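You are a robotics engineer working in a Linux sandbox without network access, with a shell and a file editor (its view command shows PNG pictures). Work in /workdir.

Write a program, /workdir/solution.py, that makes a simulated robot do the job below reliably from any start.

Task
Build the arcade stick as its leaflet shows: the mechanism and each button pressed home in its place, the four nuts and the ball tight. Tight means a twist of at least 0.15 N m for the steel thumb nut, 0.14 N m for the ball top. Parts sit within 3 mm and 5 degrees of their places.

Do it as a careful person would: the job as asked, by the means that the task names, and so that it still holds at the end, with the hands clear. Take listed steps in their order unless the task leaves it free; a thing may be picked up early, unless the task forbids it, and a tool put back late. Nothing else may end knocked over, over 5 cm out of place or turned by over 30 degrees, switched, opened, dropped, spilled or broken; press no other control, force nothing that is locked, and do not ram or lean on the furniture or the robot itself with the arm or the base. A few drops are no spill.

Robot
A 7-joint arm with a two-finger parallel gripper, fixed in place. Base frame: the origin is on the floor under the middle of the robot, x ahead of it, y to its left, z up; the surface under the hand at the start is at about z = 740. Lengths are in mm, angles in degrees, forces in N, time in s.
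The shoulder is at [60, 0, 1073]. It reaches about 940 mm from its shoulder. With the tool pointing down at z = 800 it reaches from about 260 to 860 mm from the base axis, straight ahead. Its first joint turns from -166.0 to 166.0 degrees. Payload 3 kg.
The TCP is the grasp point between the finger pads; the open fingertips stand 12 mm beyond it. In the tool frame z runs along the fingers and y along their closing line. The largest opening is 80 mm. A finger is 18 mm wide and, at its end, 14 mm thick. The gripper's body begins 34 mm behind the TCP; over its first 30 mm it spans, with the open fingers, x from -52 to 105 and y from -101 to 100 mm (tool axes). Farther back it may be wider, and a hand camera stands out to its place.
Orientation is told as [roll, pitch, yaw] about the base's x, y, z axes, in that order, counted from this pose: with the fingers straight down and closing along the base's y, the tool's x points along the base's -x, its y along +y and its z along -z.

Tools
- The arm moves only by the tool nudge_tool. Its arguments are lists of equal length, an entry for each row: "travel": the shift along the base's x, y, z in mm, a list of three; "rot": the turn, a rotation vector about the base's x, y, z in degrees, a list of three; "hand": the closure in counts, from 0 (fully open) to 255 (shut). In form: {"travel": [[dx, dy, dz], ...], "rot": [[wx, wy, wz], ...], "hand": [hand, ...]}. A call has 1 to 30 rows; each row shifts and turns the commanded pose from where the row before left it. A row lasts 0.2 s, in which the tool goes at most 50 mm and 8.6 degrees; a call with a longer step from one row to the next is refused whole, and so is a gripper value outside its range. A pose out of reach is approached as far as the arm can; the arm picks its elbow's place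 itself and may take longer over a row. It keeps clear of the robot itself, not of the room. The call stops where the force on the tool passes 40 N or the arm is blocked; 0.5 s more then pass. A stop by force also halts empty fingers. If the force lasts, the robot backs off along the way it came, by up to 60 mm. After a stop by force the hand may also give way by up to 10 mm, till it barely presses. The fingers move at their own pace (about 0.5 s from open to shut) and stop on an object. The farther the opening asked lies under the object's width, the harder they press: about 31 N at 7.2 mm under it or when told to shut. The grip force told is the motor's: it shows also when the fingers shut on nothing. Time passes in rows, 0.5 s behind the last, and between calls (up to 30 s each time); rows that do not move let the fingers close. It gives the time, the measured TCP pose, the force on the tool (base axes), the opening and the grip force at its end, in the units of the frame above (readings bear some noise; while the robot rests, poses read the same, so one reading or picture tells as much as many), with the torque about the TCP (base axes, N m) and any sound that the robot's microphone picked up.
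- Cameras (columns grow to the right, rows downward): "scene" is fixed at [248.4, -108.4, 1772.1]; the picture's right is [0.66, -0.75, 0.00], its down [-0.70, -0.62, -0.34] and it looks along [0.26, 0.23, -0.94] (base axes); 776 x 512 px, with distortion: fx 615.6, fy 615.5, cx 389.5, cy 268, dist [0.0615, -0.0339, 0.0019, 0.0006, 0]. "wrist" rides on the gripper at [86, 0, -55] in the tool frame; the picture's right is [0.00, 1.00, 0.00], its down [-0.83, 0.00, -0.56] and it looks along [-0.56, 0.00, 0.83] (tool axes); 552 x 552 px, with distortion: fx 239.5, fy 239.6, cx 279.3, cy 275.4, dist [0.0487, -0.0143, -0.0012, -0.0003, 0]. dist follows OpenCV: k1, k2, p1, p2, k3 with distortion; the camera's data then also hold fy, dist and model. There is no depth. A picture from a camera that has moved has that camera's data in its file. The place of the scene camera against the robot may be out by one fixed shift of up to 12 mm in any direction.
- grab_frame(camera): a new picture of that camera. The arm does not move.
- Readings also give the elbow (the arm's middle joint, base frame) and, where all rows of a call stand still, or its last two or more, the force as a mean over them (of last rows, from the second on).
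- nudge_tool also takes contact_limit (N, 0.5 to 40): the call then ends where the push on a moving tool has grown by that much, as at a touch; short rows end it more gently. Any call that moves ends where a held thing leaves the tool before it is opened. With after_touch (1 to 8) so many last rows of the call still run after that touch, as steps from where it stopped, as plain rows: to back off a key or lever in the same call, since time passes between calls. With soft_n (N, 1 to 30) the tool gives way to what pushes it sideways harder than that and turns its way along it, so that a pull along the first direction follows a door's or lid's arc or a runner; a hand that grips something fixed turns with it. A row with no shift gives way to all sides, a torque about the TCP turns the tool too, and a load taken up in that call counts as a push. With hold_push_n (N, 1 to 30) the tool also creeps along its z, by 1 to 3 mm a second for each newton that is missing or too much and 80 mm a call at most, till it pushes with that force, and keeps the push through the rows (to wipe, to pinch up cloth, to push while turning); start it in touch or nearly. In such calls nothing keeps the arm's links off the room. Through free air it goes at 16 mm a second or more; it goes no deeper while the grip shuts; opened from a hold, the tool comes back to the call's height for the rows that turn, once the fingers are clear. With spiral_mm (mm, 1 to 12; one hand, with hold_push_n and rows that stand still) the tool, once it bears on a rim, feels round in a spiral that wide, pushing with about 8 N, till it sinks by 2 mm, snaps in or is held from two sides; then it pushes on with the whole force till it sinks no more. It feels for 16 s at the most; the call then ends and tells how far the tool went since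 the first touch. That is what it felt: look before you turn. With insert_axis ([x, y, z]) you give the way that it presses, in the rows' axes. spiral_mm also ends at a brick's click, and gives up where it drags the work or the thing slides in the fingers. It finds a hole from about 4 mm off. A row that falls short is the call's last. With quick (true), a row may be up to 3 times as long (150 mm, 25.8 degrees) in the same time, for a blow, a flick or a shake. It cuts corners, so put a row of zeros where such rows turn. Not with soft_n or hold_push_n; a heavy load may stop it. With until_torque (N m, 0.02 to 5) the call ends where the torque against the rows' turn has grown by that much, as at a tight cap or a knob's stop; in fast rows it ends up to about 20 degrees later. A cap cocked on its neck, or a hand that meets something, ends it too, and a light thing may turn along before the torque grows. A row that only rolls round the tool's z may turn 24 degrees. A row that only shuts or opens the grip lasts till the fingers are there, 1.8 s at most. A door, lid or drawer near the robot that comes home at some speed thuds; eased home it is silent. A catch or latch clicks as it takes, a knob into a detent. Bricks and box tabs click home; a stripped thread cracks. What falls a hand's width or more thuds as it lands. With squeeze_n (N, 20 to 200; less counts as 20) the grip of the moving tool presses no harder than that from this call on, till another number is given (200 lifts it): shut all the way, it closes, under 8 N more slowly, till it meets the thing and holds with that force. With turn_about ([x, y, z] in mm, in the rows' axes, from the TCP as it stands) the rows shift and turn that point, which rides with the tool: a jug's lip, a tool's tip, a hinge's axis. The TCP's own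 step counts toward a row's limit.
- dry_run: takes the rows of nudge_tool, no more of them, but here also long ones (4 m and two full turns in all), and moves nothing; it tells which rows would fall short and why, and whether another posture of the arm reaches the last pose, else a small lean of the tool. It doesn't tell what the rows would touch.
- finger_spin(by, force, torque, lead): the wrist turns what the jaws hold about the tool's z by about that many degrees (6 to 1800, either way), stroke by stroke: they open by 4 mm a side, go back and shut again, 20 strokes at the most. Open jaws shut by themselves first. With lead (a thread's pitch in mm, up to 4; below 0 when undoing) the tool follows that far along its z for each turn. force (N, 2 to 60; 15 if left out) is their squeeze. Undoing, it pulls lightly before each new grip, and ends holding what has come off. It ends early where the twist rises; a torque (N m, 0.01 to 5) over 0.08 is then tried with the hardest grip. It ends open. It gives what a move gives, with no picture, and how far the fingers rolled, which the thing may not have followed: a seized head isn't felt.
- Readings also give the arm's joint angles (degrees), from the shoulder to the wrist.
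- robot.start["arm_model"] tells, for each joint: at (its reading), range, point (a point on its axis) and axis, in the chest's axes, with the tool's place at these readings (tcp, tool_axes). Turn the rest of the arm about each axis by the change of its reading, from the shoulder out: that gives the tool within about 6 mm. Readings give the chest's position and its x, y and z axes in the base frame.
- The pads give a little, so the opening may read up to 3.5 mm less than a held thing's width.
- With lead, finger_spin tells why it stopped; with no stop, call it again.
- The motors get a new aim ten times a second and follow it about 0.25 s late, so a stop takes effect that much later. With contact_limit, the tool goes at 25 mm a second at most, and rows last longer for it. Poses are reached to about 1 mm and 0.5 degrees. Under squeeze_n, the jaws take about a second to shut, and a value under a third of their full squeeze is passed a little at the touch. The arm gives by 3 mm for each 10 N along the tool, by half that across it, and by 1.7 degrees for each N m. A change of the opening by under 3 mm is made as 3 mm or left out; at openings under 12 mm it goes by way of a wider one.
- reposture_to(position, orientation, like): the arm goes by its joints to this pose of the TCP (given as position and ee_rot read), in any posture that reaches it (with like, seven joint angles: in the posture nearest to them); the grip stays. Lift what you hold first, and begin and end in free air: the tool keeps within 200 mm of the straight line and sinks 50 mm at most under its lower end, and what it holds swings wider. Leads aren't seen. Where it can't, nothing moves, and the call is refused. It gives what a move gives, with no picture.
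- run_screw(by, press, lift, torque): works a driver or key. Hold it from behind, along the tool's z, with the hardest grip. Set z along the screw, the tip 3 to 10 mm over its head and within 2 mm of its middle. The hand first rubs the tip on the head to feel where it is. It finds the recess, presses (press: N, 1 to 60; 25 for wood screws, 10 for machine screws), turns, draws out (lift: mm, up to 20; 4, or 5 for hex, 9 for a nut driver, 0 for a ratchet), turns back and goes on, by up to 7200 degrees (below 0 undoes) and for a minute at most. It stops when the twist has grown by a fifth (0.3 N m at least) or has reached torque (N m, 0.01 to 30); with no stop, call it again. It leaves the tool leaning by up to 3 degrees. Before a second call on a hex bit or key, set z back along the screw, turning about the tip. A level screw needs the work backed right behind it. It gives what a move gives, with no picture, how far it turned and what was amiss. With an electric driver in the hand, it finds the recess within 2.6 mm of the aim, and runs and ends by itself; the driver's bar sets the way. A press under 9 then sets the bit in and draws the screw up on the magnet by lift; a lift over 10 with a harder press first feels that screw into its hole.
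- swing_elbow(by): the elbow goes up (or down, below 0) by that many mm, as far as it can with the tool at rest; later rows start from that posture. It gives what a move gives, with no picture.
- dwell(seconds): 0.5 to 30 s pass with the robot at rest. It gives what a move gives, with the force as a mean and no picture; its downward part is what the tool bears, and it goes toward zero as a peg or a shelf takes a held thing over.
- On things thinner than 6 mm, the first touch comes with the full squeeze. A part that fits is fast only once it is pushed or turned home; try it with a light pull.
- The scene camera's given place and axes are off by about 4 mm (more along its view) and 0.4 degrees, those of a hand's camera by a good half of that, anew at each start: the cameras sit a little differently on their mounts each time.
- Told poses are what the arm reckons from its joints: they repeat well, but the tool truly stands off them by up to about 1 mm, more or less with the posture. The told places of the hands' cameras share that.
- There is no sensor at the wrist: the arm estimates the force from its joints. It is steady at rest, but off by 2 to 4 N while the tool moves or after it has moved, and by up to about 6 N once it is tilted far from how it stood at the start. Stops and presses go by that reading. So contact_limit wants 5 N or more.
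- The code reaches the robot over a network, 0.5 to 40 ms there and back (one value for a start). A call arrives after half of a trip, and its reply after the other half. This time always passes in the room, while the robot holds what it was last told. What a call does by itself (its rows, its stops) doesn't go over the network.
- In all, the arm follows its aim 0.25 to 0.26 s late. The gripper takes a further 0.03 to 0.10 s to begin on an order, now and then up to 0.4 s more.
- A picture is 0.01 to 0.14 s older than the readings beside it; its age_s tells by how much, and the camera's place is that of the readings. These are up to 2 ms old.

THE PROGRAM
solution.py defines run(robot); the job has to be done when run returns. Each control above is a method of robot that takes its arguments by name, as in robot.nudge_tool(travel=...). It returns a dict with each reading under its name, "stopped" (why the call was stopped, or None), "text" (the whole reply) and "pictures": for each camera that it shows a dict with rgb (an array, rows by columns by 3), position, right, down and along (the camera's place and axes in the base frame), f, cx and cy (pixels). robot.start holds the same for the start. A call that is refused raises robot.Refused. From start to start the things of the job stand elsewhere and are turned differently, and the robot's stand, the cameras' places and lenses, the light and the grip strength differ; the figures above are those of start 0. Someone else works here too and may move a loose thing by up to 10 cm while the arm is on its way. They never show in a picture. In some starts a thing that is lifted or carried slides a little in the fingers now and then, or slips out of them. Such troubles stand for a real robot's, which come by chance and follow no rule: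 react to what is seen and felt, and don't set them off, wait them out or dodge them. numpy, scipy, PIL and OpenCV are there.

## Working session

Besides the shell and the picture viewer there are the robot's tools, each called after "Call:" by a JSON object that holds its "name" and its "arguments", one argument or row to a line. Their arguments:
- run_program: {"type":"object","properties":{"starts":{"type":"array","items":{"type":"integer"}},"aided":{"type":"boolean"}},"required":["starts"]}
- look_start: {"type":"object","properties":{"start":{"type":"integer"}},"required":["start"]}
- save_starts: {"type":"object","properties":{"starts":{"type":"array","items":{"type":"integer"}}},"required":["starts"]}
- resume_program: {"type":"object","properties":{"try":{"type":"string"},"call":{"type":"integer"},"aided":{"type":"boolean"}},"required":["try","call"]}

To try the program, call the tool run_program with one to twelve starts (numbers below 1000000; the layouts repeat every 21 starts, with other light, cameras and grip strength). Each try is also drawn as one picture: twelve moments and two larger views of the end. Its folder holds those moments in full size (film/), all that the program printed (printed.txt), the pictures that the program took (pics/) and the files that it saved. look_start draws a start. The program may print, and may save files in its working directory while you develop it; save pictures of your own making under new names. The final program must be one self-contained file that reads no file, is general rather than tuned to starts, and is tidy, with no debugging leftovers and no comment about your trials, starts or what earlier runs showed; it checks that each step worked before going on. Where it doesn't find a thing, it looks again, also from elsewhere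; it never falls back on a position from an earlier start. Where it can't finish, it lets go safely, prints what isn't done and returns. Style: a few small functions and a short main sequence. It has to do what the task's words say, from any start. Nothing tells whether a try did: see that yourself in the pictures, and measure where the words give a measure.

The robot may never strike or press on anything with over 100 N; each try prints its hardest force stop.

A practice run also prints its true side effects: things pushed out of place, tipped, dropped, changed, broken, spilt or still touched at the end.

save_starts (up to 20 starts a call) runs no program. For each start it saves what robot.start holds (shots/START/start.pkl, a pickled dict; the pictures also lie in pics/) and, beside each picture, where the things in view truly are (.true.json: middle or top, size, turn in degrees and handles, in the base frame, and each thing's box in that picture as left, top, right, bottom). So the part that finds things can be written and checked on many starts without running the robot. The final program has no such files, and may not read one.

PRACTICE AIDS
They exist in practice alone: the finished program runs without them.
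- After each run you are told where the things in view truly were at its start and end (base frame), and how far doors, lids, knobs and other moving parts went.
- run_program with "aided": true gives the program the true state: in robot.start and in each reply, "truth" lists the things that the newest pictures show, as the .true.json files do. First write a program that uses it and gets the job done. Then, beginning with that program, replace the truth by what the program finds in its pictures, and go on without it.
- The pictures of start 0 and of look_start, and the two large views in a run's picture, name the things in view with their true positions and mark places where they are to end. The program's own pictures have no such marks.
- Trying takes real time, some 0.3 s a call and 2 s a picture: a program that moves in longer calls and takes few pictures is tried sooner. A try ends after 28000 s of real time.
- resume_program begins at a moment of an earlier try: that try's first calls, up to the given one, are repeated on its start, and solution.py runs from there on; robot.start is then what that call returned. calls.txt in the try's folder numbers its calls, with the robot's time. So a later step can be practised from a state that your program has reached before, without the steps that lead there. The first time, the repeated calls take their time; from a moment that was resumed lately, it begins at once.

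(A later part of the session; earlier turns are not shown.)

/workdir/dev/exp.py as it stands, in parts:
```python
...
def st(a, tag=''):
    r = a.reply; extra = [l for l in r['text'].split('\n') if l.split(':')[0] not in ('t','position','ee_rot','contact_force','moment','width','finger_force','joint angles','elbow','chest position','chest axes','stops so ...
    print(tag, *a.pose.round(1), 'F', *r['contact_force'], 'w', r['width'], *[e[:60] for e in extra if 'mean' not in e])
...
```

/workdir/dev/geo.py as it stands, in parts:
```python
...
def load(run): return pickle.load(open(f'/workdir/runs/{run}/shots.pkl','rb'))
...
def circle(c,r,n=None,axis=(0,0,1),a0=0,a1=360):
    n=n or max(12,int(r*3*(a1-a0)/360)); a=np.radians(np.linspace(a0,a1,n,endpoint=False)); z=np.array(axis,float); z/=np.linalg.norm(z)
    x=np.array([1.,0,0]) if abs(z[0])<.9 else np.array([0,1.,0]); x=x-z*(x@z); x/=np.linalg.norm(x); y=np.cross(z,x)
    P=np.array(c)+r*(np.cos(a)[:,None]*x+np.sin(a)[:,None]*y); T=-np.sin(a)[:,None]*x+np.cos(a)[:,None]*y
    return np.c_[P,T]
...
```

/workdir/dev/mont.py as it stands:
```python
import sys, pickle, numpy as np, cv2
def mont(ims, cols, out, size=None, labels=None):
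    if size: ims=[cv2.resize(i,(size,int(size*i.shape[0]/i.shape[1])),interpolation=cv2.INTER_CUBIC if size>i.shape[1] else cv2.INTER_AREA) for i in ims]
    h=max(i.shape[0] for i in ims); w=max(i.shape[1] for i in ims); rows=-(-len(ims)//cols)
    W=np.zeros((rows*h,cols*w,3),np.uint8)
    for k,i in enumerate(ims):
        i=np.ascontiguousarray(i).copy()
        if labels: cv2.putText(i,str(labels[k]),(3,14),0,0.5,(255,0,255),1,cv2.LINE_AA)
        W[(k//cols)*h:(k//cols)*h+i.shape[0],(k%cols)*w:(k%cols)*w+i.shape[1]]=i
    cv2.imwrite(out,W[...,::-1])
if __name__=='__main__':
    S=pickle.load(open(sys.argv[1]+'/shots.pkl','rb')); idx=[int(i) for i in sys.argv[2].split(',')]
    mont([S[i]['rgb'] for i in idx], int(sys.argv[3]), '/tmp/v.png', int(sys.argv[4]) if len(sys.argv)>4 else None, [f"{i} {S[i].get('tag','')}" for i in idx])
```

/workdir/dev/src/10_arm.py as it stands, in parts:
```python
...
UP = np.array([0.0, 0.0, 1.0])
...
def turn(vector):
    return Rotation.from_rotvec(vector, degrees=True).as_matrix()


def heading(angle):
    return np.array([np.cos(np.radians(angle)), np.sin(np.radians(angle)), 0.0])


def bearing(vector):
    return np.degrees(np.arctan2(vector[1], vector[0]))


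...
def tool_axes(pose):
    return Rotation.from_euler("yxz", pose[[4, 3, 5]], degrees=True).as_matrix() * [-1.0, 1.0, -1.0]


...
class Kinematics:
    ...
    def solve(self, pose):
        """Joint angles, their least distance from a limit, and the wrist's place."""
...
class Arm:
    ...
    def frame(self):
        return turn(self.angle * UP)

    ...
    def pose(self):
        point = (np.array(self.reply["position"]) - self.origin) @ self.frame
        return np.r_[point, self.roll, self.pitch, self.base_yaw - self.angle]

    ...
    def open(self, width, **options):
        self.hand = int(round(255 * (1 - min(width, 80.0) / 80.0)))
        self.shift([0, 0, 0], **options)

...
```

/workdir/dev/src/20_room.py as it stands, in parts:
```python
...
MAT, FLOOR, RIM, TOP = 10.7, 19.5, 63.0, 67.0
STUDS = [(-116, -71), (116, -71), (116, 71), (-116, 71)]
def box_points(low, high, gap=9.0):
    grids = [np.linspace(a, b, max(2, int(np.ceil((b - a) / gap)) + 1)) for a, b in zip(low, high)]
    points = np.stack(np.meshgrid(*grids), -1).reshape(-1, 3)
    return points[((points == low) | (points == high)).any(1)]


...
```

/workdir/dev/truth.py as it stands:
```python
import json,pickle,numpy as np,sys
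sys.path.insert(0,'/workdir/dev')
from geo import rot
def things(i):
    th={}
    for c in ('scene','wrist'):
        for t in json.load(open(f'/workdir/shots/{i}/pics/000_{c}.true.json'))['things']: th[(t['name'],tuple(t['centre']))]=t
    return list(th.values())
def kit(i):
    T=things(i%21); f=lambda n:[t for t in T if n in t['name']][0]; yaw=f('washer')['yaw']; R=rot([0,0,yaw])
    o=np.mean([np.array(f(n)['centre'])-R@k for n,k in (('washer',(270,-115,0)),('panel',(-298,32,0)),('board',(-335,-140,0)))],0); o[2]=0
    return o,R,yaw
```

View /tmp/v.png

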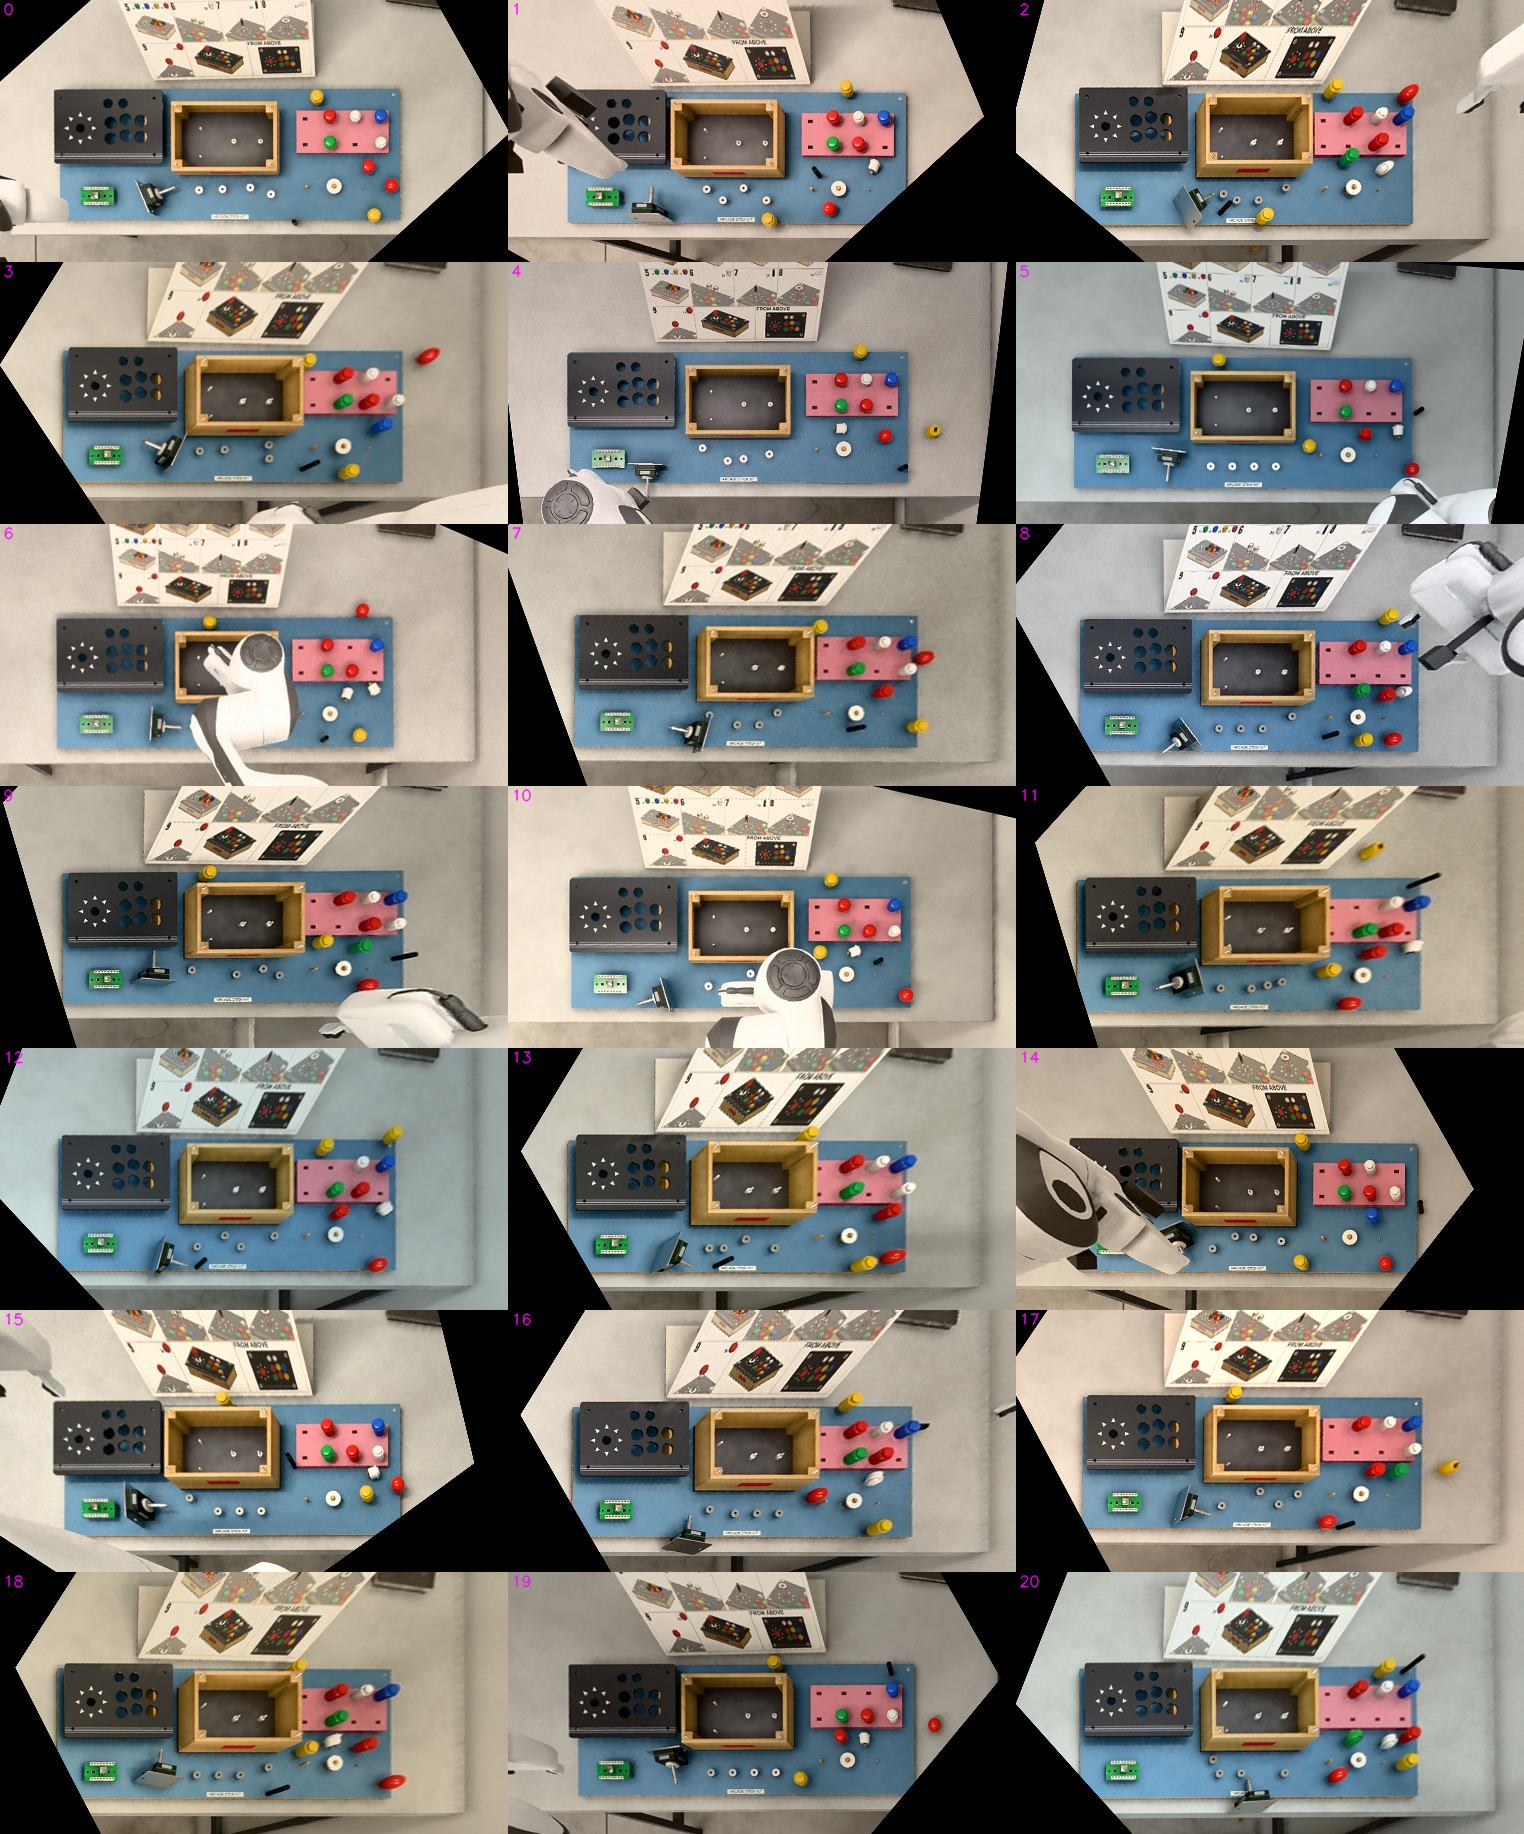

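```bash
cd /workdir && python3 - <<'E'
import pickle,glob
for r in ['003_start0','004_start0','005_start3','005_start4','005_start5','005_start19','007_start0','008_start0','009_start0','010_start0']:
    S=pickle.load(open(f'runs/{r}/shots.pkl','rb')); print(r,[f"{i}:{s.get('tag','')}" for i,s in enumerate(S)], [k for k in S[0] if k in('pose','width','origin','truth')])
E
python3 dev/mont.py runs/004_start0 4,7,8,9,10,21 3 520
```

```text
003_start0 ['0:panel', '1:board', '2:mech', '3:case', '4:nuts', '5:foam', '6:washer', '7:leaflet'] ['truth']
004_start0 ['0:panel-70', '1:panel0', '2:panel90', '3:panel180', '4:board180', '5:board90', '6:board0', '7:mech-67', '8:mech23', '9:mech113', '10:mech203', '11:case180', '12:case90', '13:case0', '14:case-90', '15:pins-90', '16:pins0', '17:pins90', '18:posts90', '19:posts0', '20:posts-90', '21:nut-90', '22:nut0', '23:sleeve0', '24:washer0', '25:washer90', '26:ball90', '27:ball0', '28:yellow0', '29:white0', '30:foam0', '31:foam90'] ['truth']
005_start3 ['0:over', '1:ball top -15.0', '2:ball top 75.0', '3:ball top 165.0', '4:', '5:hand', '6:', '7:hand', '8:hand128', '9:hand200', '10:hand255'] ['truth']
005_start4 ['0:over', '1:arcade button -15.0', '2:arcade button 75.0', '3:arcade button 165.0', '4:', '5:hand', '6:', '7:hand', '8:hand128', '9:hand200', '10:hand255'] ['truth']
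005_start5 ['0:over', '1:arcade button -15.0', '2:arcade button 75.0', '3:arcade button 165.0', '4:', '5:hand', '6:', '7:hand', '8:hand128', '9:hand200', '10:hand255'] ['truth']
005_start19 ['0:over', '1:ball top -60.0', '2:ball top 30.0', '3:ball top 120.0', '4:', '5:hand', '6:', '7:hand', '8:hand128', '9:hand200', '10:hand255'] ['truth']
007_start0 ['0:', '1:', '2:', '3:', '4:', '5:', '6:'] ['pose', 'width', 'origin', 'truth']
008_start0 ['0:pre', '1:held', '2:above', '3:touch', '4:pushed', '5:board', '6:bheld', '7:above'] ['pose', 'width', 'origin', 'truth']
009_start0 ['0:board', '1:bheld', '2:above', '3:touch', '4:done', '5:panel', '6:in', '7:pheld', '8:up', '9:above', '10:above2', '11:', '12:touch'] ['pose', 'width', 'origin', 'truth']
010_start0 ['0:panel', '1:nut', '2:pre', '3:above', '4:touch', '5:spun', '6:nut', '7:pre', '8:above', '9:touch', '10:spun'] ['pose', 'width', 'origin', 'truth']
```

View /tmp/v.png

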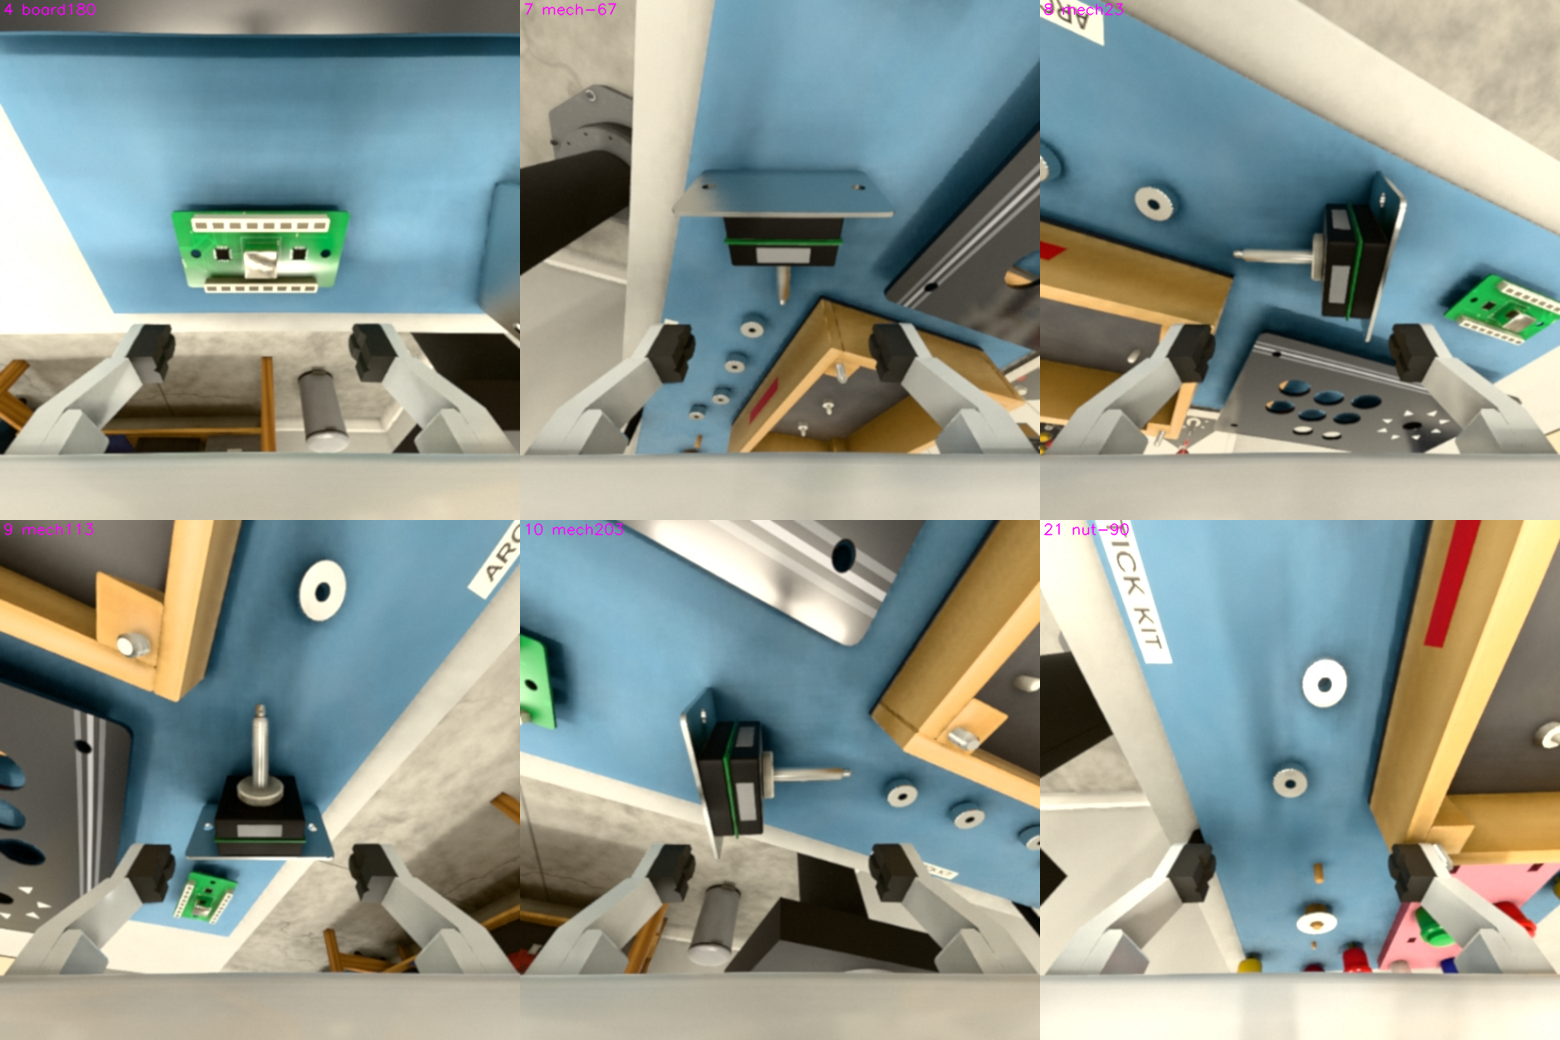

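```bash
cd /workdir && cat > dev/src/30_shapes.py <<'E'


# Ranges of hue, saturation and brightness, measured against the picture's white.
COLOURS = {
    "red": (-16, 16, 0.62, 2, 0.10, 9), "yellow": (40, 66, 0.58, 2, 0.30, 9), "green": (100, 170, 0.42, 2, 0.10, 9),
    "blue": (215, 250, 0.66, 2, 0.12, 9), "white": (-400, 400, -1, 0.24, 0.55, 9), "black": (-400, 400, -1, 2, -1, 0.27),
    "steel": (-400, 400, -1, 0.30, 0.33, 9), "dark": (-400, 400, -1, 0.40, -1, 0.62), "mat": (188, 216, 0.28, 0.72, 0.25, 9),
    "pink": (-35, 2, 0.22, 0.62, 0.40, 9), "wood": (24, 50, 0.28, 0.85, 0.25, 9)}
SHADES = list(COLOURS)


def unit(vectors):
    return vectors / (np.linalg.norm(vectors, axis=-1, keepdims=True) + 1e-12)


def table(*columns):
    return np.hstack([np.broadcast_to(column, (len(columns[0]), np.shape(column)[-1])) for column in columns])


def stations(start, end, gap):
    count = max(1, int(round(np.linalg.norm(np.subtract(end, start)) / gap)))
    return start + (np.arange(count)[:, None] + 0.5) / count * np.subtract(end, start)


class Shape:
    """A part's looks in its own frame. Rows of faces: point, normal, area, colour. Rows of edges: point,
    direction, the normals on both sides, and 1 where the edge shows even within the outline."""

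    def __init__(self, faces=(), edges=(), solids=()):
        self.faces = np.vstack([np.zeros((0, 8)), *faces])
        self.edges = np.vstack([np.zeros((0, 13)), *edges])
        self.solids = list(solids)

    def __add__(self, other):
        return Shape([self.faces, other.faces], [self.edges, other.edges], self.solids + other.solids)

    def in_sight(self, points, eye):
        way = points[:, None] + np.arange(0, 60, 1.9)[:, None] * unit(eye - points)[:, None]
        return ~np.any([solid(way).any(1) for solid in self.solids] + [np.zeros(len(points))], axis=0)

    def faces_from(self, eye, count):
        facing = (unit(eye - self.faces[:, :3]) * self.faces[:, 3:6]).sum(1)
        share = np.cumsum(np.maximum(facing - 0.15, 0) * self.faces[:, 6])
        faces = self.faces[np.searchsorted(share, stations([0], share[-1:], share[-1] / count + 1e-9)[:, 0])]
        return faces[self.in_sight(faces[:, :3] + 0.5 * faces[:, 3:6], eye)]

    def edges_from(self, eye, count):
        sight = eye - self.edges[:, :3]
        one, other = (sight * self.edges[:, 6:9]).sum(1) > 0, (sight * self.edges[:, 9:12]).sum(1) > 0
        edges = self.edges[(one != other) | (one & (self.edges[:, 12] > 0))]
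        edges = edges[np.linspace(0, len(edges) - 1, min(count, len(edges))).astype(int)]
        return edges[self.in_sight(edges[:, :3] + 0.7 * unit(edges[:, 6:9] + edges[:, 9:12]), eye)]


def lathe(*profile):
    """A round solid. The profile runs from the foot outwards and up: (radius, height, colour from there on)."""
    corners, faces, edges = np.array([corner[:2] for corner in profile], float), [], []
    steps = unit(np.diff(corners, axis=0))
    normals = steps[:, ::-1] * [1, -1]

    def swept(pair, count, offset=0.0):
        angles = np.radians((np.arange(count) + offset) * 360 / count)
        return np.c_[pair[0] * np.cos(angles), pair[0] * np.sin(angles), np.full(count, pair[1])]

    for i, (radius, _, colour) in enumerate(profile[:-1]):
        before, count = profile[i - 1][2] if i else None, int(radius * 3) + 12
        if radius and (colour or before):
            edges.append(table(swept(corners[i], count), np.cross(UP, swept((1, 0), count)),
                               swept(normals[i - 1], count), swept(normals[i], count), [colour != before]))
        for spot in stations(corners[i], corners[i + 1], 2.0) if colour else []:
            faces.append(table(swept(spot, 47), swept(normals[i], 47), [spot[0] * 0.27, SHADES.index(colour)]))
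            edges.append(table(swept(spot, 47), swept(steps[i], 47), swept(normals[i], 47, -0.5),
                               swept(normals[i], 47, 0.5), [0]))
    section = cv2.fillPoly(np.zeros((512, 128), np.uint8), [np.int32(corners * 4 + [0, 4])], 1)
    return Shape(faces, edges, [lambda p: section[np.clip(p[..., 2] * 4 + 4, 0, 511).astype(int),
                                                  np.minimum(np.hypot(p[..., 0], p[..., 1]) * 4, 127).astype(int)]])


def slab(half_x, half_y, bottom, top, colour=None, x=0.0, y=0.0, gap=2.5):
    """A box whose outline shows, and its faces where they have a colour."""
    middle, half = np.array([x, y, (top + bottom) / 2]), np.array([half_x, half_y, (top - bottom) / 2])
    faces, edges = [], []
    for a, b, c in (np.roll(np.eye(3), i, 0) for i in range(3)):
        for u, v in ((b, c), (-b, c), (b, -c), (-b, -c)):
            corner = middle + half * (u + v)
            edges.append(table(stations(corner - 0.92 * half * a, corner + 0.92 * half * a, gap), a, u, v, [0]))
        grid = (stations(-half * b, half * b, gap)[:, None] + stations(-half * c, half * c, gap)).reshape(-1, 3)
        for side in (a, -a) if colour else ():
            faces.append(table(middle + grid + half * side, side, [gap ** 2, SHADES.index(colour)]))
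    return Shape(faces, edges, [lambda p: (np.abs(p - middle) < half).all(-1)])


def drawn(corners, height, colour=None, gap=2.5, closed=True):
    """A line that shows on a level face, with the colour that it encloses."""
    corners = np.c_[corners, np.full(len(corners), height)]
    sides = list(zip(corners, np.roll(corners, -1, 0)))[:None if closed else -1]
    middle = corners.mean(0)
    faces = [table(middle + 0.5 * (corners - middle), UP, [30.0, SHADES.index(colour)])] if colour else []
    return Shape(faces, [table(stations(a, b, gap), unit(b - a), UP, UP, [1]) for a, b in sides])


def ring(x, y, radius, height):
    corners = [heading(angle)[:2] for angle in np.linspace(0, 360, int(radius * 2) + 10, endpoint=False)]
    return drawn([x, y] + 1.01 * radius * np.array(corners), height, gap=9.0)
E
cat > dev/src/40_sight.py <<'E'


class Place:
    """Where a part is: the middle of its foot and its axes, as columns."""

    def __init__(self, point, axes=np.eye(3)):
        self.point, self.axes = np.array(point, float), axes

    def __matmul__(self, other):
        return Place(self.at(other.point), self.axes @ other.axes)

    def at(self, points):
        return self.point + np.asarray(points) @ self.axes.T

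    def inverse(self):
        return Place(-self.point @ self.axes, self.axes.T)

    def moved(self, change, pivot):
        spin = turn(change[3:6])
        return Place(pivot + change[:3] + spin @ (self.point - pivot), spin @ self.axes)

    @property
    def tilt(self):
        return np.degrees(np.arccos(np.clip(self.axes[2, 2], -1, 1)))

    @property
    def yaw(self):
        return bearing(self.axes[:, 0])


def tool_place(pose):
    return Place(pose[:3], tool_axes(pose))


class View:
    """A picture with its camera. The mount corrects the told place of the camera, in the camera's own axes."""

    def __init__(self, picture, frame, mount=np.zeros(6), hand=None):
        axes = Rotation.from_matrix(np.array([picture[key] for key in ("right", "down", "along")]).T).as_matrix()
        self.camera = frame.inverse() @ Place(picture["position"], axes) @ Place(mount[:3], turn(mount[3:]))
        self.focus, self.middle = np.array([picture["f"], picture["fy"]]), np.array([picture["cx"], picture["cy"]])
        self.distortion, self.size = picture["dist"], np.array(picture["rgb"].shape[1::-1])
        self.image = cv2.GaussianBlur(picture["rgb"].astype(np.float32), (0, 0), 0.6)
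        self.free = np.pad(np.ones(self.size[::-1] - 8, np.uint8), 4)
        white = self.image[self.image.sum(2) >= np.median(self.image.sum(2))]
        if hand:
            white = self.cover(*hand)
        self.image *= 200 / np.median(white, axis=0)
        self.shades = self.classify()

    def cover(self, tool, width):
        """Rules out what the gripper hides; gives the pixels of its white body."""
        body = self.project(tool.at([20, 0, -34]))[1].astype(int)
        self.free[body - 5:] = 0
        for side in (1, -1):
            for low, high in (((-10, -1, -9), (10, 16, 13)), ((-11, 6, -22), (11, 25, -6)), ((-11, 8, -35), (11, 33, -20))):
                corners = (box_points(low, high, 99) + [0, width / 2, 0]) * [1, side, 1]
                cv2.fillConvexPoly(self.free, cv2.convexHull(np.int32(self.project(tool.at(corners)))), 0)
        return self.image[body + 15:].reshape(-1, 3)

    def classify(self):
        hue, saturation, brightness = cv2.split(cv2.cvtColor(self.image / 200, cv2.COLOR_RGB2HSV))
        measures = ((hue + 60) % 360 - 60, 8.0), (saturation, 0.14), (brightness, 0.14)
        return np.stack([np.prod([np.clip(np.minimum(value - low, high - value) / soft + 0.5, 0, 1)
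                                  for (value, soft), low, high in zip(measures, limits[::2], limits[1::2])], axis=0)
                         for limits in COLOURS.values()], axis=-1)

    def project(self, points, mount=None):
        camera = self.camera if mount is None else self.camera @ Place(mount[:3], turn(mount[3:]))
        local = (points - camera.point) @ camera.axes
        x, y = np.moveaxis(local[..., :2] / np.maximum(local[..., 2:], 1e-3), -1, 0)
        k1, k2, p1, p2, k3 = self.distortion
        square = np.minimum(x * x + y * y, 3)
        gain = 1 + square * (k1 + square * (k2 + square * k3)) + 2 * (p1 * y + p2 * x)
        return np.clip(np.stack([x * gain + p2 * square, y * gain + p1 * square], -1) * self.focus + self.middle, -9e3, 9e3)

    def cells(self, pixels):
        return tuple(np.moveaxis(np.clip(pixels + 0.5, 0, self.size - 1).astype(int)[..., ::-1], -1, 0))

    def eye(self, place):
        return place.inverse().at(self.camera.point)

    def across(self, points, directions):
        """Pixels of edge points, the edges' normals in the picture, and pixels per millimetre there."""
        pixels = self.project(points)
        normals = unit(self.project(points + 0.1 * directions) - pixels)[..., ::-1] * [1, -1]
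        return pixels, normals, self.focus[0] / np.abs((points - self.camera.point) @ self.camera.axes[:, 2]).clip(20)

    def find_edges(self, points, directions, reach):
        """The edges next to those expected: their pixels, normals and clearness; NaN where none can be seen."""
        pixels, normals, scale = self.across(points, directions)
        reach = max(2.0, reach * np.median(scale))
        offsets = np.arange(-reach - 1.5, reach + 1.6, 0.25)
        probes = np.float32(pixels[:, None] + offsets[:, None] * normals[:, None])
        profile = cv2.remap(self.image, probes, None, cv2.INTER_LINEAR)
        slope, offsets = np.linalg.norm(profile[:, 4:] - profile[:, :-4], axis=-1), offsets[4:-4]
        left, here, right = slope[:, :-4], slope[:, 2:-2], slope[:, 4:]
        peaks = here * ((here >= slope[:, 1:-3]) & (here >= slope[:, 3:-1]))
        best = np.arange(len(points)), np.argmax(peaks * np.exp(-0.5 * (offsets / reach) ** 2), 1)
        offset = offsets[best[1]] + np.clip((left - right) / (4 * (left + right - 2 * here) - 1e-6), -0.5, 0.5)[best]
        clearness = np.where(self.free[self.cells(pixels)], np.clip((peaks[best] - 3) / 14, 0, 1), np.nan)
        return pixels + offset[:, None] * normals, normals, clearness


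def colour_match(shape, view, place, shifts, count=90):
    """For each shift of the place: the summed match of the faces' colours, and the number of them in view."""
    faces = shape.faces_from(view.eye(place), count)
    cells = view.cells(view.project(place.at(faces[:, :3]) + shifts[:, None]))
    return np.array([(view.shades[(*cells, faces[:, 7].astype(int))] * view.free[cells]).sum(1), view.free[cells].sum(1)])


def edge_match(shape, view, place, shifts, slack, count=90):
    edges = shape.edges_from(view.eye(place), count)
    points = place.at(edges[:, :3])
    _, normals, scale = view.across(points, edges[:, 3:6] @ place.axes.T)
    pixels, aside = view.project(points + shifts[:, None]), normals * np.maximum(1.2, slack * scale)[:, None]
    step = view.image[view.cells(pixels + aside)] - view.image[view.cells(pixels - aside)]
    contrast, free = np.abs(step).sum(-1), view.free[view.cells(pixels)]
    return np.array([(free * contrast / (contrast + 45)).sum(1), free.sum(1)])


def rough_match(shape, views, place, shifts, slack):
    colours = sum(colour_match(shape, view, place, shifts) for view in views)
    edges = sum(edge_match(shape, view, place, shifts, slack) for view in views)
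    return (colours[0] / (colours[1] + 8) + edges[0] / (edges[1] + 8)) / 2


def fit(shape, views, place, slack, reaches=(3.0, 2.0, 1.2, 1.0), count=260):
    """Moves a place till the shape's edges lie on those in the pictures. The slack tells how far it is likely to be
    out: shifts, turns, and six more numbers to correct the mount too. Gives place, match (0 to 1) and mount."""
    slack, change = np.r_[slack, np.zeros(12 - len(slack))], np.zeros(12)
    pivot, basis = place.at(shape.edges[:, :3].mean(0)), np.diag(slack)[slack > 0]
    for reach in reaches:
        now, seen = place.moved(change, pivot), []
        for view in views:
            edges = shape.edges_from(view.eye(now), count)
            if len(edges):
                seen.append((view, edges[:, :3], *view.find_edges(now.at(edges[:, :3]), edges[:, 3:6] @ now.axes.T, reach)))
        clearness = np.concatenate([row[4] for row in seen] + [[]])
        if np.isfinite(clearness).sum() < 12:
            return place, 0.0, change[6:]

        def misfit(trial):
            return np.concatenate([((view.project(place.moved(trial, pivot).at(points), trial[6:]) - found) * normals).sum(1)
                                   for view, points, found, normals, _ in seen])

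        start = error = misfit(change)
        slopes = np.array([(misfit(change + 1e-3 * row) - start) * 1e3 for row in basis]).T
        for softness in np.array([2.0, 1.0, 0.6, 0.5, 0.5]) * max(reach, 1.0):
            weights = np.nan_to_num(clearness) / (1 + (error / softness) ** 2) * 100 / np.isfinite(clearness).sum()
            step = -np.linalg.solve(slopes.T * weights @ slopes + np.eye(len(basis)),
                                    slopes.T @ (weights * start) + change[slack > 0] / slack[slack > 0])
            error = start + slopes @ step
        change = change + step @ basis
    place = place.moved(change, pivot)
    colours = sum(colour_match(shape, view, place, np.zeros((1, 3)), 300) for view in views)[:, 0]
    return place, (colours[0] / (colours[1] + 8) + np.nanmean(clearness / (1 + (error / 1.2) ** 4))) / 2, change[6:]
E
cat > dev/src/35_parts.py <<'E'


def button_shape(colour, radius):
    return lathe((0, 8, None), (radius - 1.5, 8, colour), (radius, 10.5, colour), (radius, 27, colour),
                 (radius + 1.7, 27, colour), (radius + 1.7, 30, colour), (radius + 0.7, 31, colour),
                 (radius - 2.3, 31, colour), (radius - 2.3, 33, colour), (radius - 3.3, 34, colour), (0, 34, None))


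def ball_shape():
    arc = [(17.5 * np.sin(a), 15.5 - 17.5 * np.cos(a), "red") for a in np.radians(np.linspace(27.7, 180, 18))]
    return lathe((0, 0, "red"), *arc)


def panel_shape():
    shape = slab(136, 93, 0, 4, "dark", gap=7.0) + ring(-70, -4, 11, 4)
    for x, y in STUDS:
        shape += ring(x, y, 3.75, 4)
    for colour, x, y in BUTTON_HOLES:
        shape += ring(x, y, 12.3 if colour == "white" else 15.3, 4)
    for angle in range(0, 360, 45):
        arrow = np.array([(29.2, -5.4, 0), (41.1, 0, 0), (29.2, 5.4, 0)]) @ turn(angle * UP).T
        shape += drawn(arrow[:, :2] + [-70, -4], 4, "white", gap=4.0)
    return shape


def case_shape():
    shape = slab(130.2, 85.2, MAT, RIM, "wood", gap=999.0)
    shape = Shape(solids=shape.solids, faces=[table(np.array([(x, y, RIM) for x in range(-120, 121, 10) for y in (-80.5, 80.5)]), UP, [1, SHADES.index("wood")])])
    for side in (1, -1):
        for x, y in ((126, 85.2), (98, 75.7)):
            shape += drawn([(-x, side * y), (x, side * y)], RIM, gap=5.0, closed=False)
        for x, y in ((130.2, 81), (120.7, 53)):
            shape += drawn([(side * x, -y), (side * x, y)], RIM, gap=5.0, closed=False)
    return shape


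BUTTON_HOLES = [("green", 6, -30), ("red", 44, -22), ("yellow", 82, -26), ("red", 6, 10), ("yellow", 44, 18),
                ("blue", 82, 14), ("white", 0, 58), ("white", 38, 58)]
MECH = (slab(45, 26, 0, 2) + slab(25, 21, 2, 30, "black") + ring(36, 0, 3.2, 2) + ring(-36, 0, 3.2, 2)
        + lathe((0, 30, None), (12.5, 30, "steel"), (12.5, 36, "steel"), (4.5, 36, "steel"), (4.5, 77, None),
                (3, 77, "steel"), (3, 84, None), (0, 84, None)))
BOARD = slab(42, 23, 0, 1.6, "green") + slab(8, 8, 1.6, 13, "steel") + ring(34, 0, 2.6, 1.6) + ring(-34, 0, 2.6, 1.6)
NUT = lathe((3, 0, None), (10, 0, None), (10, 11, "steel"), (3, 11, None), (3, 0, None))
SLEEVE = lathe((0, 0, "black"), (6.5, 0, "black"), (6.5, 40, "black"), (0, 40, None))
WASHER = lathe((7, 0, "white"), (19, 0, None), (19, 2, "white"), (7, 2, None), (7, 0, None))
E
cat > dev/see.py <<'E'
"""offline helpers on top of the built sources"""
import glob,pickle,sys,time
sys.path.insert(0,'/workdir/dev')
for _f in sorted(glob.glob('/workdir/dev/src/*.py')): exec(compile(open(_f).read(),_f,'exec'))
from mont import mont
import truth as TR
np.set_printoptions(precision=2,suppress=True,linewidth=170)
def load(run): return pickle.load(open(glob.glob(f'/workdir/runs/{run}*/shots.pkl')[0],'rb'))
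KIT0=Place([585,170,740],turn([0,0,-90]))
def kitframe(i):
    o,R,yaw=TR.kit(i); return Place([o[0],o[1],740],R)
NOM=Place([86,0,-55],np.array([[0,1,0],[-.8266,0,-.5628],[-.5628,0,.8266]]).T)
def view(pic,frame=KIT0,mount=np.zeros(6)):
    if 'pose' in pic:
        tool=frame.inverse()@Place(pic['origin'],turn(pic['angle']*UP))@tool_place(pic['pose'])
    else:
        tool=View(pic,frame).camera@NOM.inverse()
    v=View(pic,frame,mount,(tool,pic.get('width',80))); v.tool=tool; v.rgb=pic['rgb']; return v
def draw(shape,v,place,z=4,pad=12,size=None,faces=False):
    e=shape.edges_from(v.eye(place),400); uv=v.project(place.at(e[:,:3])); ok=v.free[v.cells(uv)]>0
    g=uv[(uv>0).all(1)&(uv<v.size).all(1)]
    if not len(g): return v.rgb[::2,::2].copy()
    c=(g.min(0)+g.max(0))/2; h=(g.max(0)-g.min(0)).max()/2+pad
    if size: z=size/(2*h)
    M=np.array([[z,0,z*(h-c[0])],[0,z,z*(h-c[1])]]); im=cv2.warpAffine(v.rgb,M,(int(2*h*z+.5),)*2,flags=cv2.INTER_CUBIC)
    for p,o in zip(uv,ok): cv2.circle(im,tuple(np.round(((p-c+h)*z)*16).astype(int)),16,(255,0,255) if o else (0,255,255),-1,cv2.LINE_AA,4)
    return im
def show(p): return f'{p.point} tilt {p.tilt:.1f} az {bearing(p.axes[:,2]):.0f} yaw {p.yaw:.2f}'
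E
cat > /tmp/a.py <<'E'
exec(open('/workdir/dev/see.py').read())
S=load('004'); t=time.time(); V=[view(S[i]) for i in (11,12,13,14)]; print(time.time()-t)
C=case_shape(); m=np.zeros(6); p=Place([0,0,0])
for k in range(3):
    V=[view(S[i],mount=m) for i in (11,12,13,14)]
    t=time.time(); p,sc,dm=fit(C,V,p,[10,10,0,0,0,3,3,3,3,.5,.5,.5],(4,3,2,1.2) if k==0 else (1.2,1)); m=m+dm; print(show(p),sc,m,time.time()-t)
np.save('/tmp/m0.npy',m)
ims=[]
for pic in (S[11],load('011')[2],load('011')[20]):
    v=view(pic,mount=m); im=v.rgb.copy(); im[v.free==0]=im[v.free==0]*[1,.6,1]; ims.append(im)
ims[0]=draw(C,V[0],p,size=552)
mont(ims,3,'/tmp/v.png')
E
python3 /tmp/a.py
```

```text
0.48285627365112305
[0.14 0.24 0.  ] tilt 0.0 az 0 yaw -0.06 0.7523551979299636 [ 0.97  0.81  0.21  0.12  0.02 -0.01] 0.04274940490722656
[0.15 0.23 0.  ] tilt 0.0 az 0 yaw -0.06 0.764910157722122 [ 1.03  0.89  0.23  0.15  0.01 -0.01] 0.024389028549194336
[0.15 0.24 0.  ] tilt 0.0 az 0 yaw -0.07 0.7652751625684353 [ 1.06  0.89  0.23  0.15  0.   -0.  ] 0.02545619010925293
```

View /tmp/v.png

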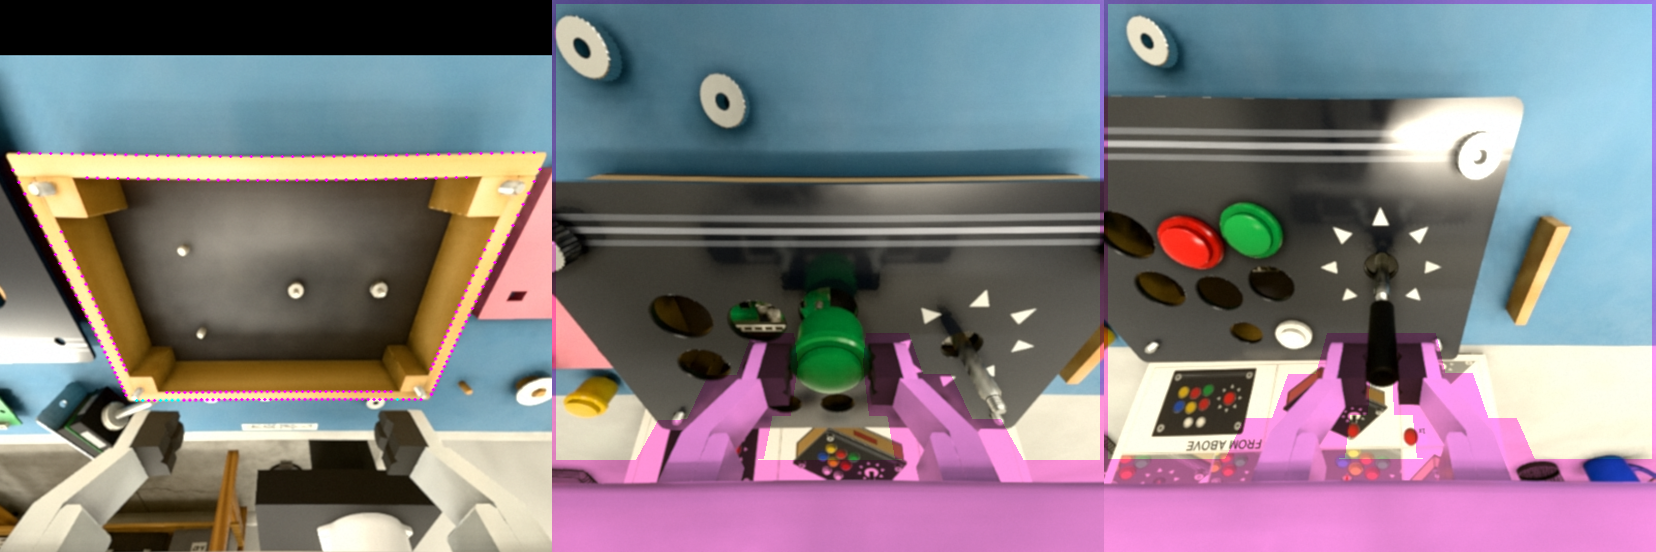

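```bash
cd /workdir
sed -n '/^def run/,$p' runs/011_start0/solution.py | head -60; sed -i 's/body = self.project(tool.at(\[20, 0, -34\]))\[1\].astype(int)/body = self.project(tool.at([13, 0, -35]))[1].astype(int)/' dev/src/40_sight.py
cat > /tmp/a.py <<'E'
exec(open('/workdir/dev/see.py').read())
m=np.load('/tmp/m0.npy'); S=load('004'); E=load('011'); N=load('010'); H=load('008')
ims=[]
def go(name,shape,pics,p,slack=[3,3,3,5,5,5],k=None):
    V=[view(x,mount=m) for x in pics]; t=time.time(); q,sc,_=fit(shape,V,p,slack); print(name,show(q),round(sc,2),round(time.time()-t,2))
    for v in V[:k]: ims.append(draw(shape,v,q,size=390))
    return q
print([ (t['name'],KIT0.inverse().at(t['centre']).round(1),t['yaw'],t['tilt']) for t in TR.things(0) if t['name'][:3] in('joy','enc','bal','sha')])
a=heading(23); ax=turn(23*UP)@turn([0,94,0])@turn([0,0,90])
go('mech',MECH,[S[i] for i in (7,8,9,10)],Place(np.array([-165,-133,35])-42*ax[:,2],ax))
go('board',BOARD,[S[i] for i in (4,5,6)],Place([-335,-140,23]),k=2)
go('green',button_shape('green',14.8),E[0:2],Place([260,-8,13]))
go('red',button_shape('red',14.8),E[6:8],Place([357,-68,10.7]))
go('white',button_shape('white',11.8),E[12:14],Place([388,-8,13]))
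go('sleeve',SLEEVE,E[18:20],Place([169,-207,0]),k=1)
go('washer',WASHER,[E[22],S[24],S[25]],Place([270,-115,23]),k=1)
go('ball',ball_shape(),[E[26],S[26],S[27]],Place([418,-115,10.7]),k=1)
go('nut',NUT,N[1:3],Place([N[2]['pose'][0],N[2]['pose'][1],10.7]),k=1)
mont(ims,4,'/tmp/v.png')
E
python3 /tmp/a.py
```

```text
def run(robot):
    a = kit0(robot)
    Z = np.zeros((6, 3))
    for k, (name, (x, y, z), (hx, hy), d) in enumerate([('arcade', (260, -8, 13), (6, -30), 33), ('arcade', (357, -68, MAT), (44, -22), 33), ('start', (388, -8, 13), (0, 58), 27)]):
        p = over(a, pose_at((x, y, 95), 90), 130); a.open(d + 12); shot(a, 'btn')
        p[2] = z + 29 + 5; a.move(p, step=10); a.settle(p); shot(a, 'pre'); a.shut(); st(a, 'btn'); a.shift([0, 0, 80])
        q = over(a, pose_at((hx + 0.8 * k, hy, TOP + 34 + 4), 90), 130); shot(a, 'above')
        a.shift([0, 0, -17], step=1, contact_limit=6); st(a, 'touch'); shot(a, 'touch')
        a.open(d + 8); a.shift([0, 0, 30]); shot(a, 'let go'); a.shut()
        a.shift([0, 0, -40], step=2, contact_limit=6); st(a, 'touch2')
        for n in (10, 15, 20, 25, 30):
            a.rows(Z, Z, hold_push_n=n); st(a, f'push{n}')
        a.shift([0, 0, 40]); shot(a, 'pressed')
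    tr(a, 'button')
    # sleeve
    p = over(a, pose_at((169, -207, 90), 90), 130); a.open(26); shot(a, 'sleeve')
    p[2] = 40; a.move(p, step=10); a.settle(p); shot(a, 'pre'); a.shut(); st(a, 'sleeve'); a.shift([0, 0, 110])
    q = over(a, pose_at((-70, -4, 104 + 40 + 4), 90), 150); shot(a, 'above')
    a.shift([0, 0, -55], step=2, contact_limit=6); st(a, 'touch'); shot(a, 'touch'); a.open(26); a.shift([0, 0, 50]); tr(a, 'sleeve')
    # washer
    p = over(a, pose_at((270, -115, 80), 90), 130); a.open(50); shot(a, 'washer')
    p[2] = 24 + 8; a.move(p, step=10); a.settle(p); shot(a, 'pre'); a.shut(); st(a, 'washer'); a.shift([0, 0, 100])
    q = over(a, pose_at((-70, -4, 104 + 8 + 5), 90), 150); shot(a, 'above')
    a.shift([0, 0, -36], step=2, contact_limit=6); st(a, 'touch'); shot(a, 'touch'); a.open(50); a.shift([0, 0, 50]); tr(a, 'washer')
    # ball
    p = over(a, pose_at((417, -114, 90), 90), 130); a.open(48); shot(a, 'ball')
    p[2] = MAT + 15.5 + 3; a.move(p, step=10); a.settle(p); shot(a, 'pre'); a.shut(); st(a, 'ball'); a.shift([0, 0, 110])
    q = over(a, pose_at((-70, -4, 104 + 18.5 + 5), 90), 150); shot(a, 'above')
    a.shift([0, 0, -16], step=1, contact_limit=6); st(a, 'touch'); shot(a, 'touch'); tr(a, 'ball')
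    for i in range(4):
        a.note(robot.finger_spin(by=1800, force=15, torque=0.2, lead=1.0)); st(a, 'spin')
        if a.reply['stopped']: break
    shot(a, 'spun'); a.open(50); a.shift([0, 0, 50]); tr(a, 'ball'); shot(a, 'end')
[('encoder board', array([-335., -140.,   29.]), -90.0, 0), ('shaft sleeve', array([ 169., -207.,   20.]), 4.0, 0), ('joystick mechanism', array([-165., -133.,   35.]), -67.0, 94), ('ball top', array([ 417., -114.,   27.]), -75.0, 0)]
mech [-203.65 -148.64   38.67] tilt 94.5 az 23 yaw 112.66 0.66 0.04
board [-334.81 -139.82   23.43] tilt 0.4 az -94 yaw -0.04 0.66 0.03
green [260.09  -7.66  12.3 ] tilt 3.0 az 87 yaw -0.73 0.72 0.02
red [356.84 -67.97  10.43] tilt 3.2 az 78 yaw 0.40 0.8 0.02
white [387.95  -5.86  13.06] tilt 4.5 az -89 yaw 0.07 0.86 0.01
sleeve [ 169.15 -205.35   -0.4 ] tilt 1.8 az -96 yaw -2.54 0.94 0.01
washer [ 269.98 -115.18   23.45] tilt 0.8 az -178 yaw -0.00 0.89 0.02
ball [ 417.37 -114.02   10.86] tilt 0.4 az 102 yaw -0.08 0.91 0.02
nut [ -76.   -123.4    11.12] tilt 1.5 az -113 yaw -0.01 0.75 0.01
```

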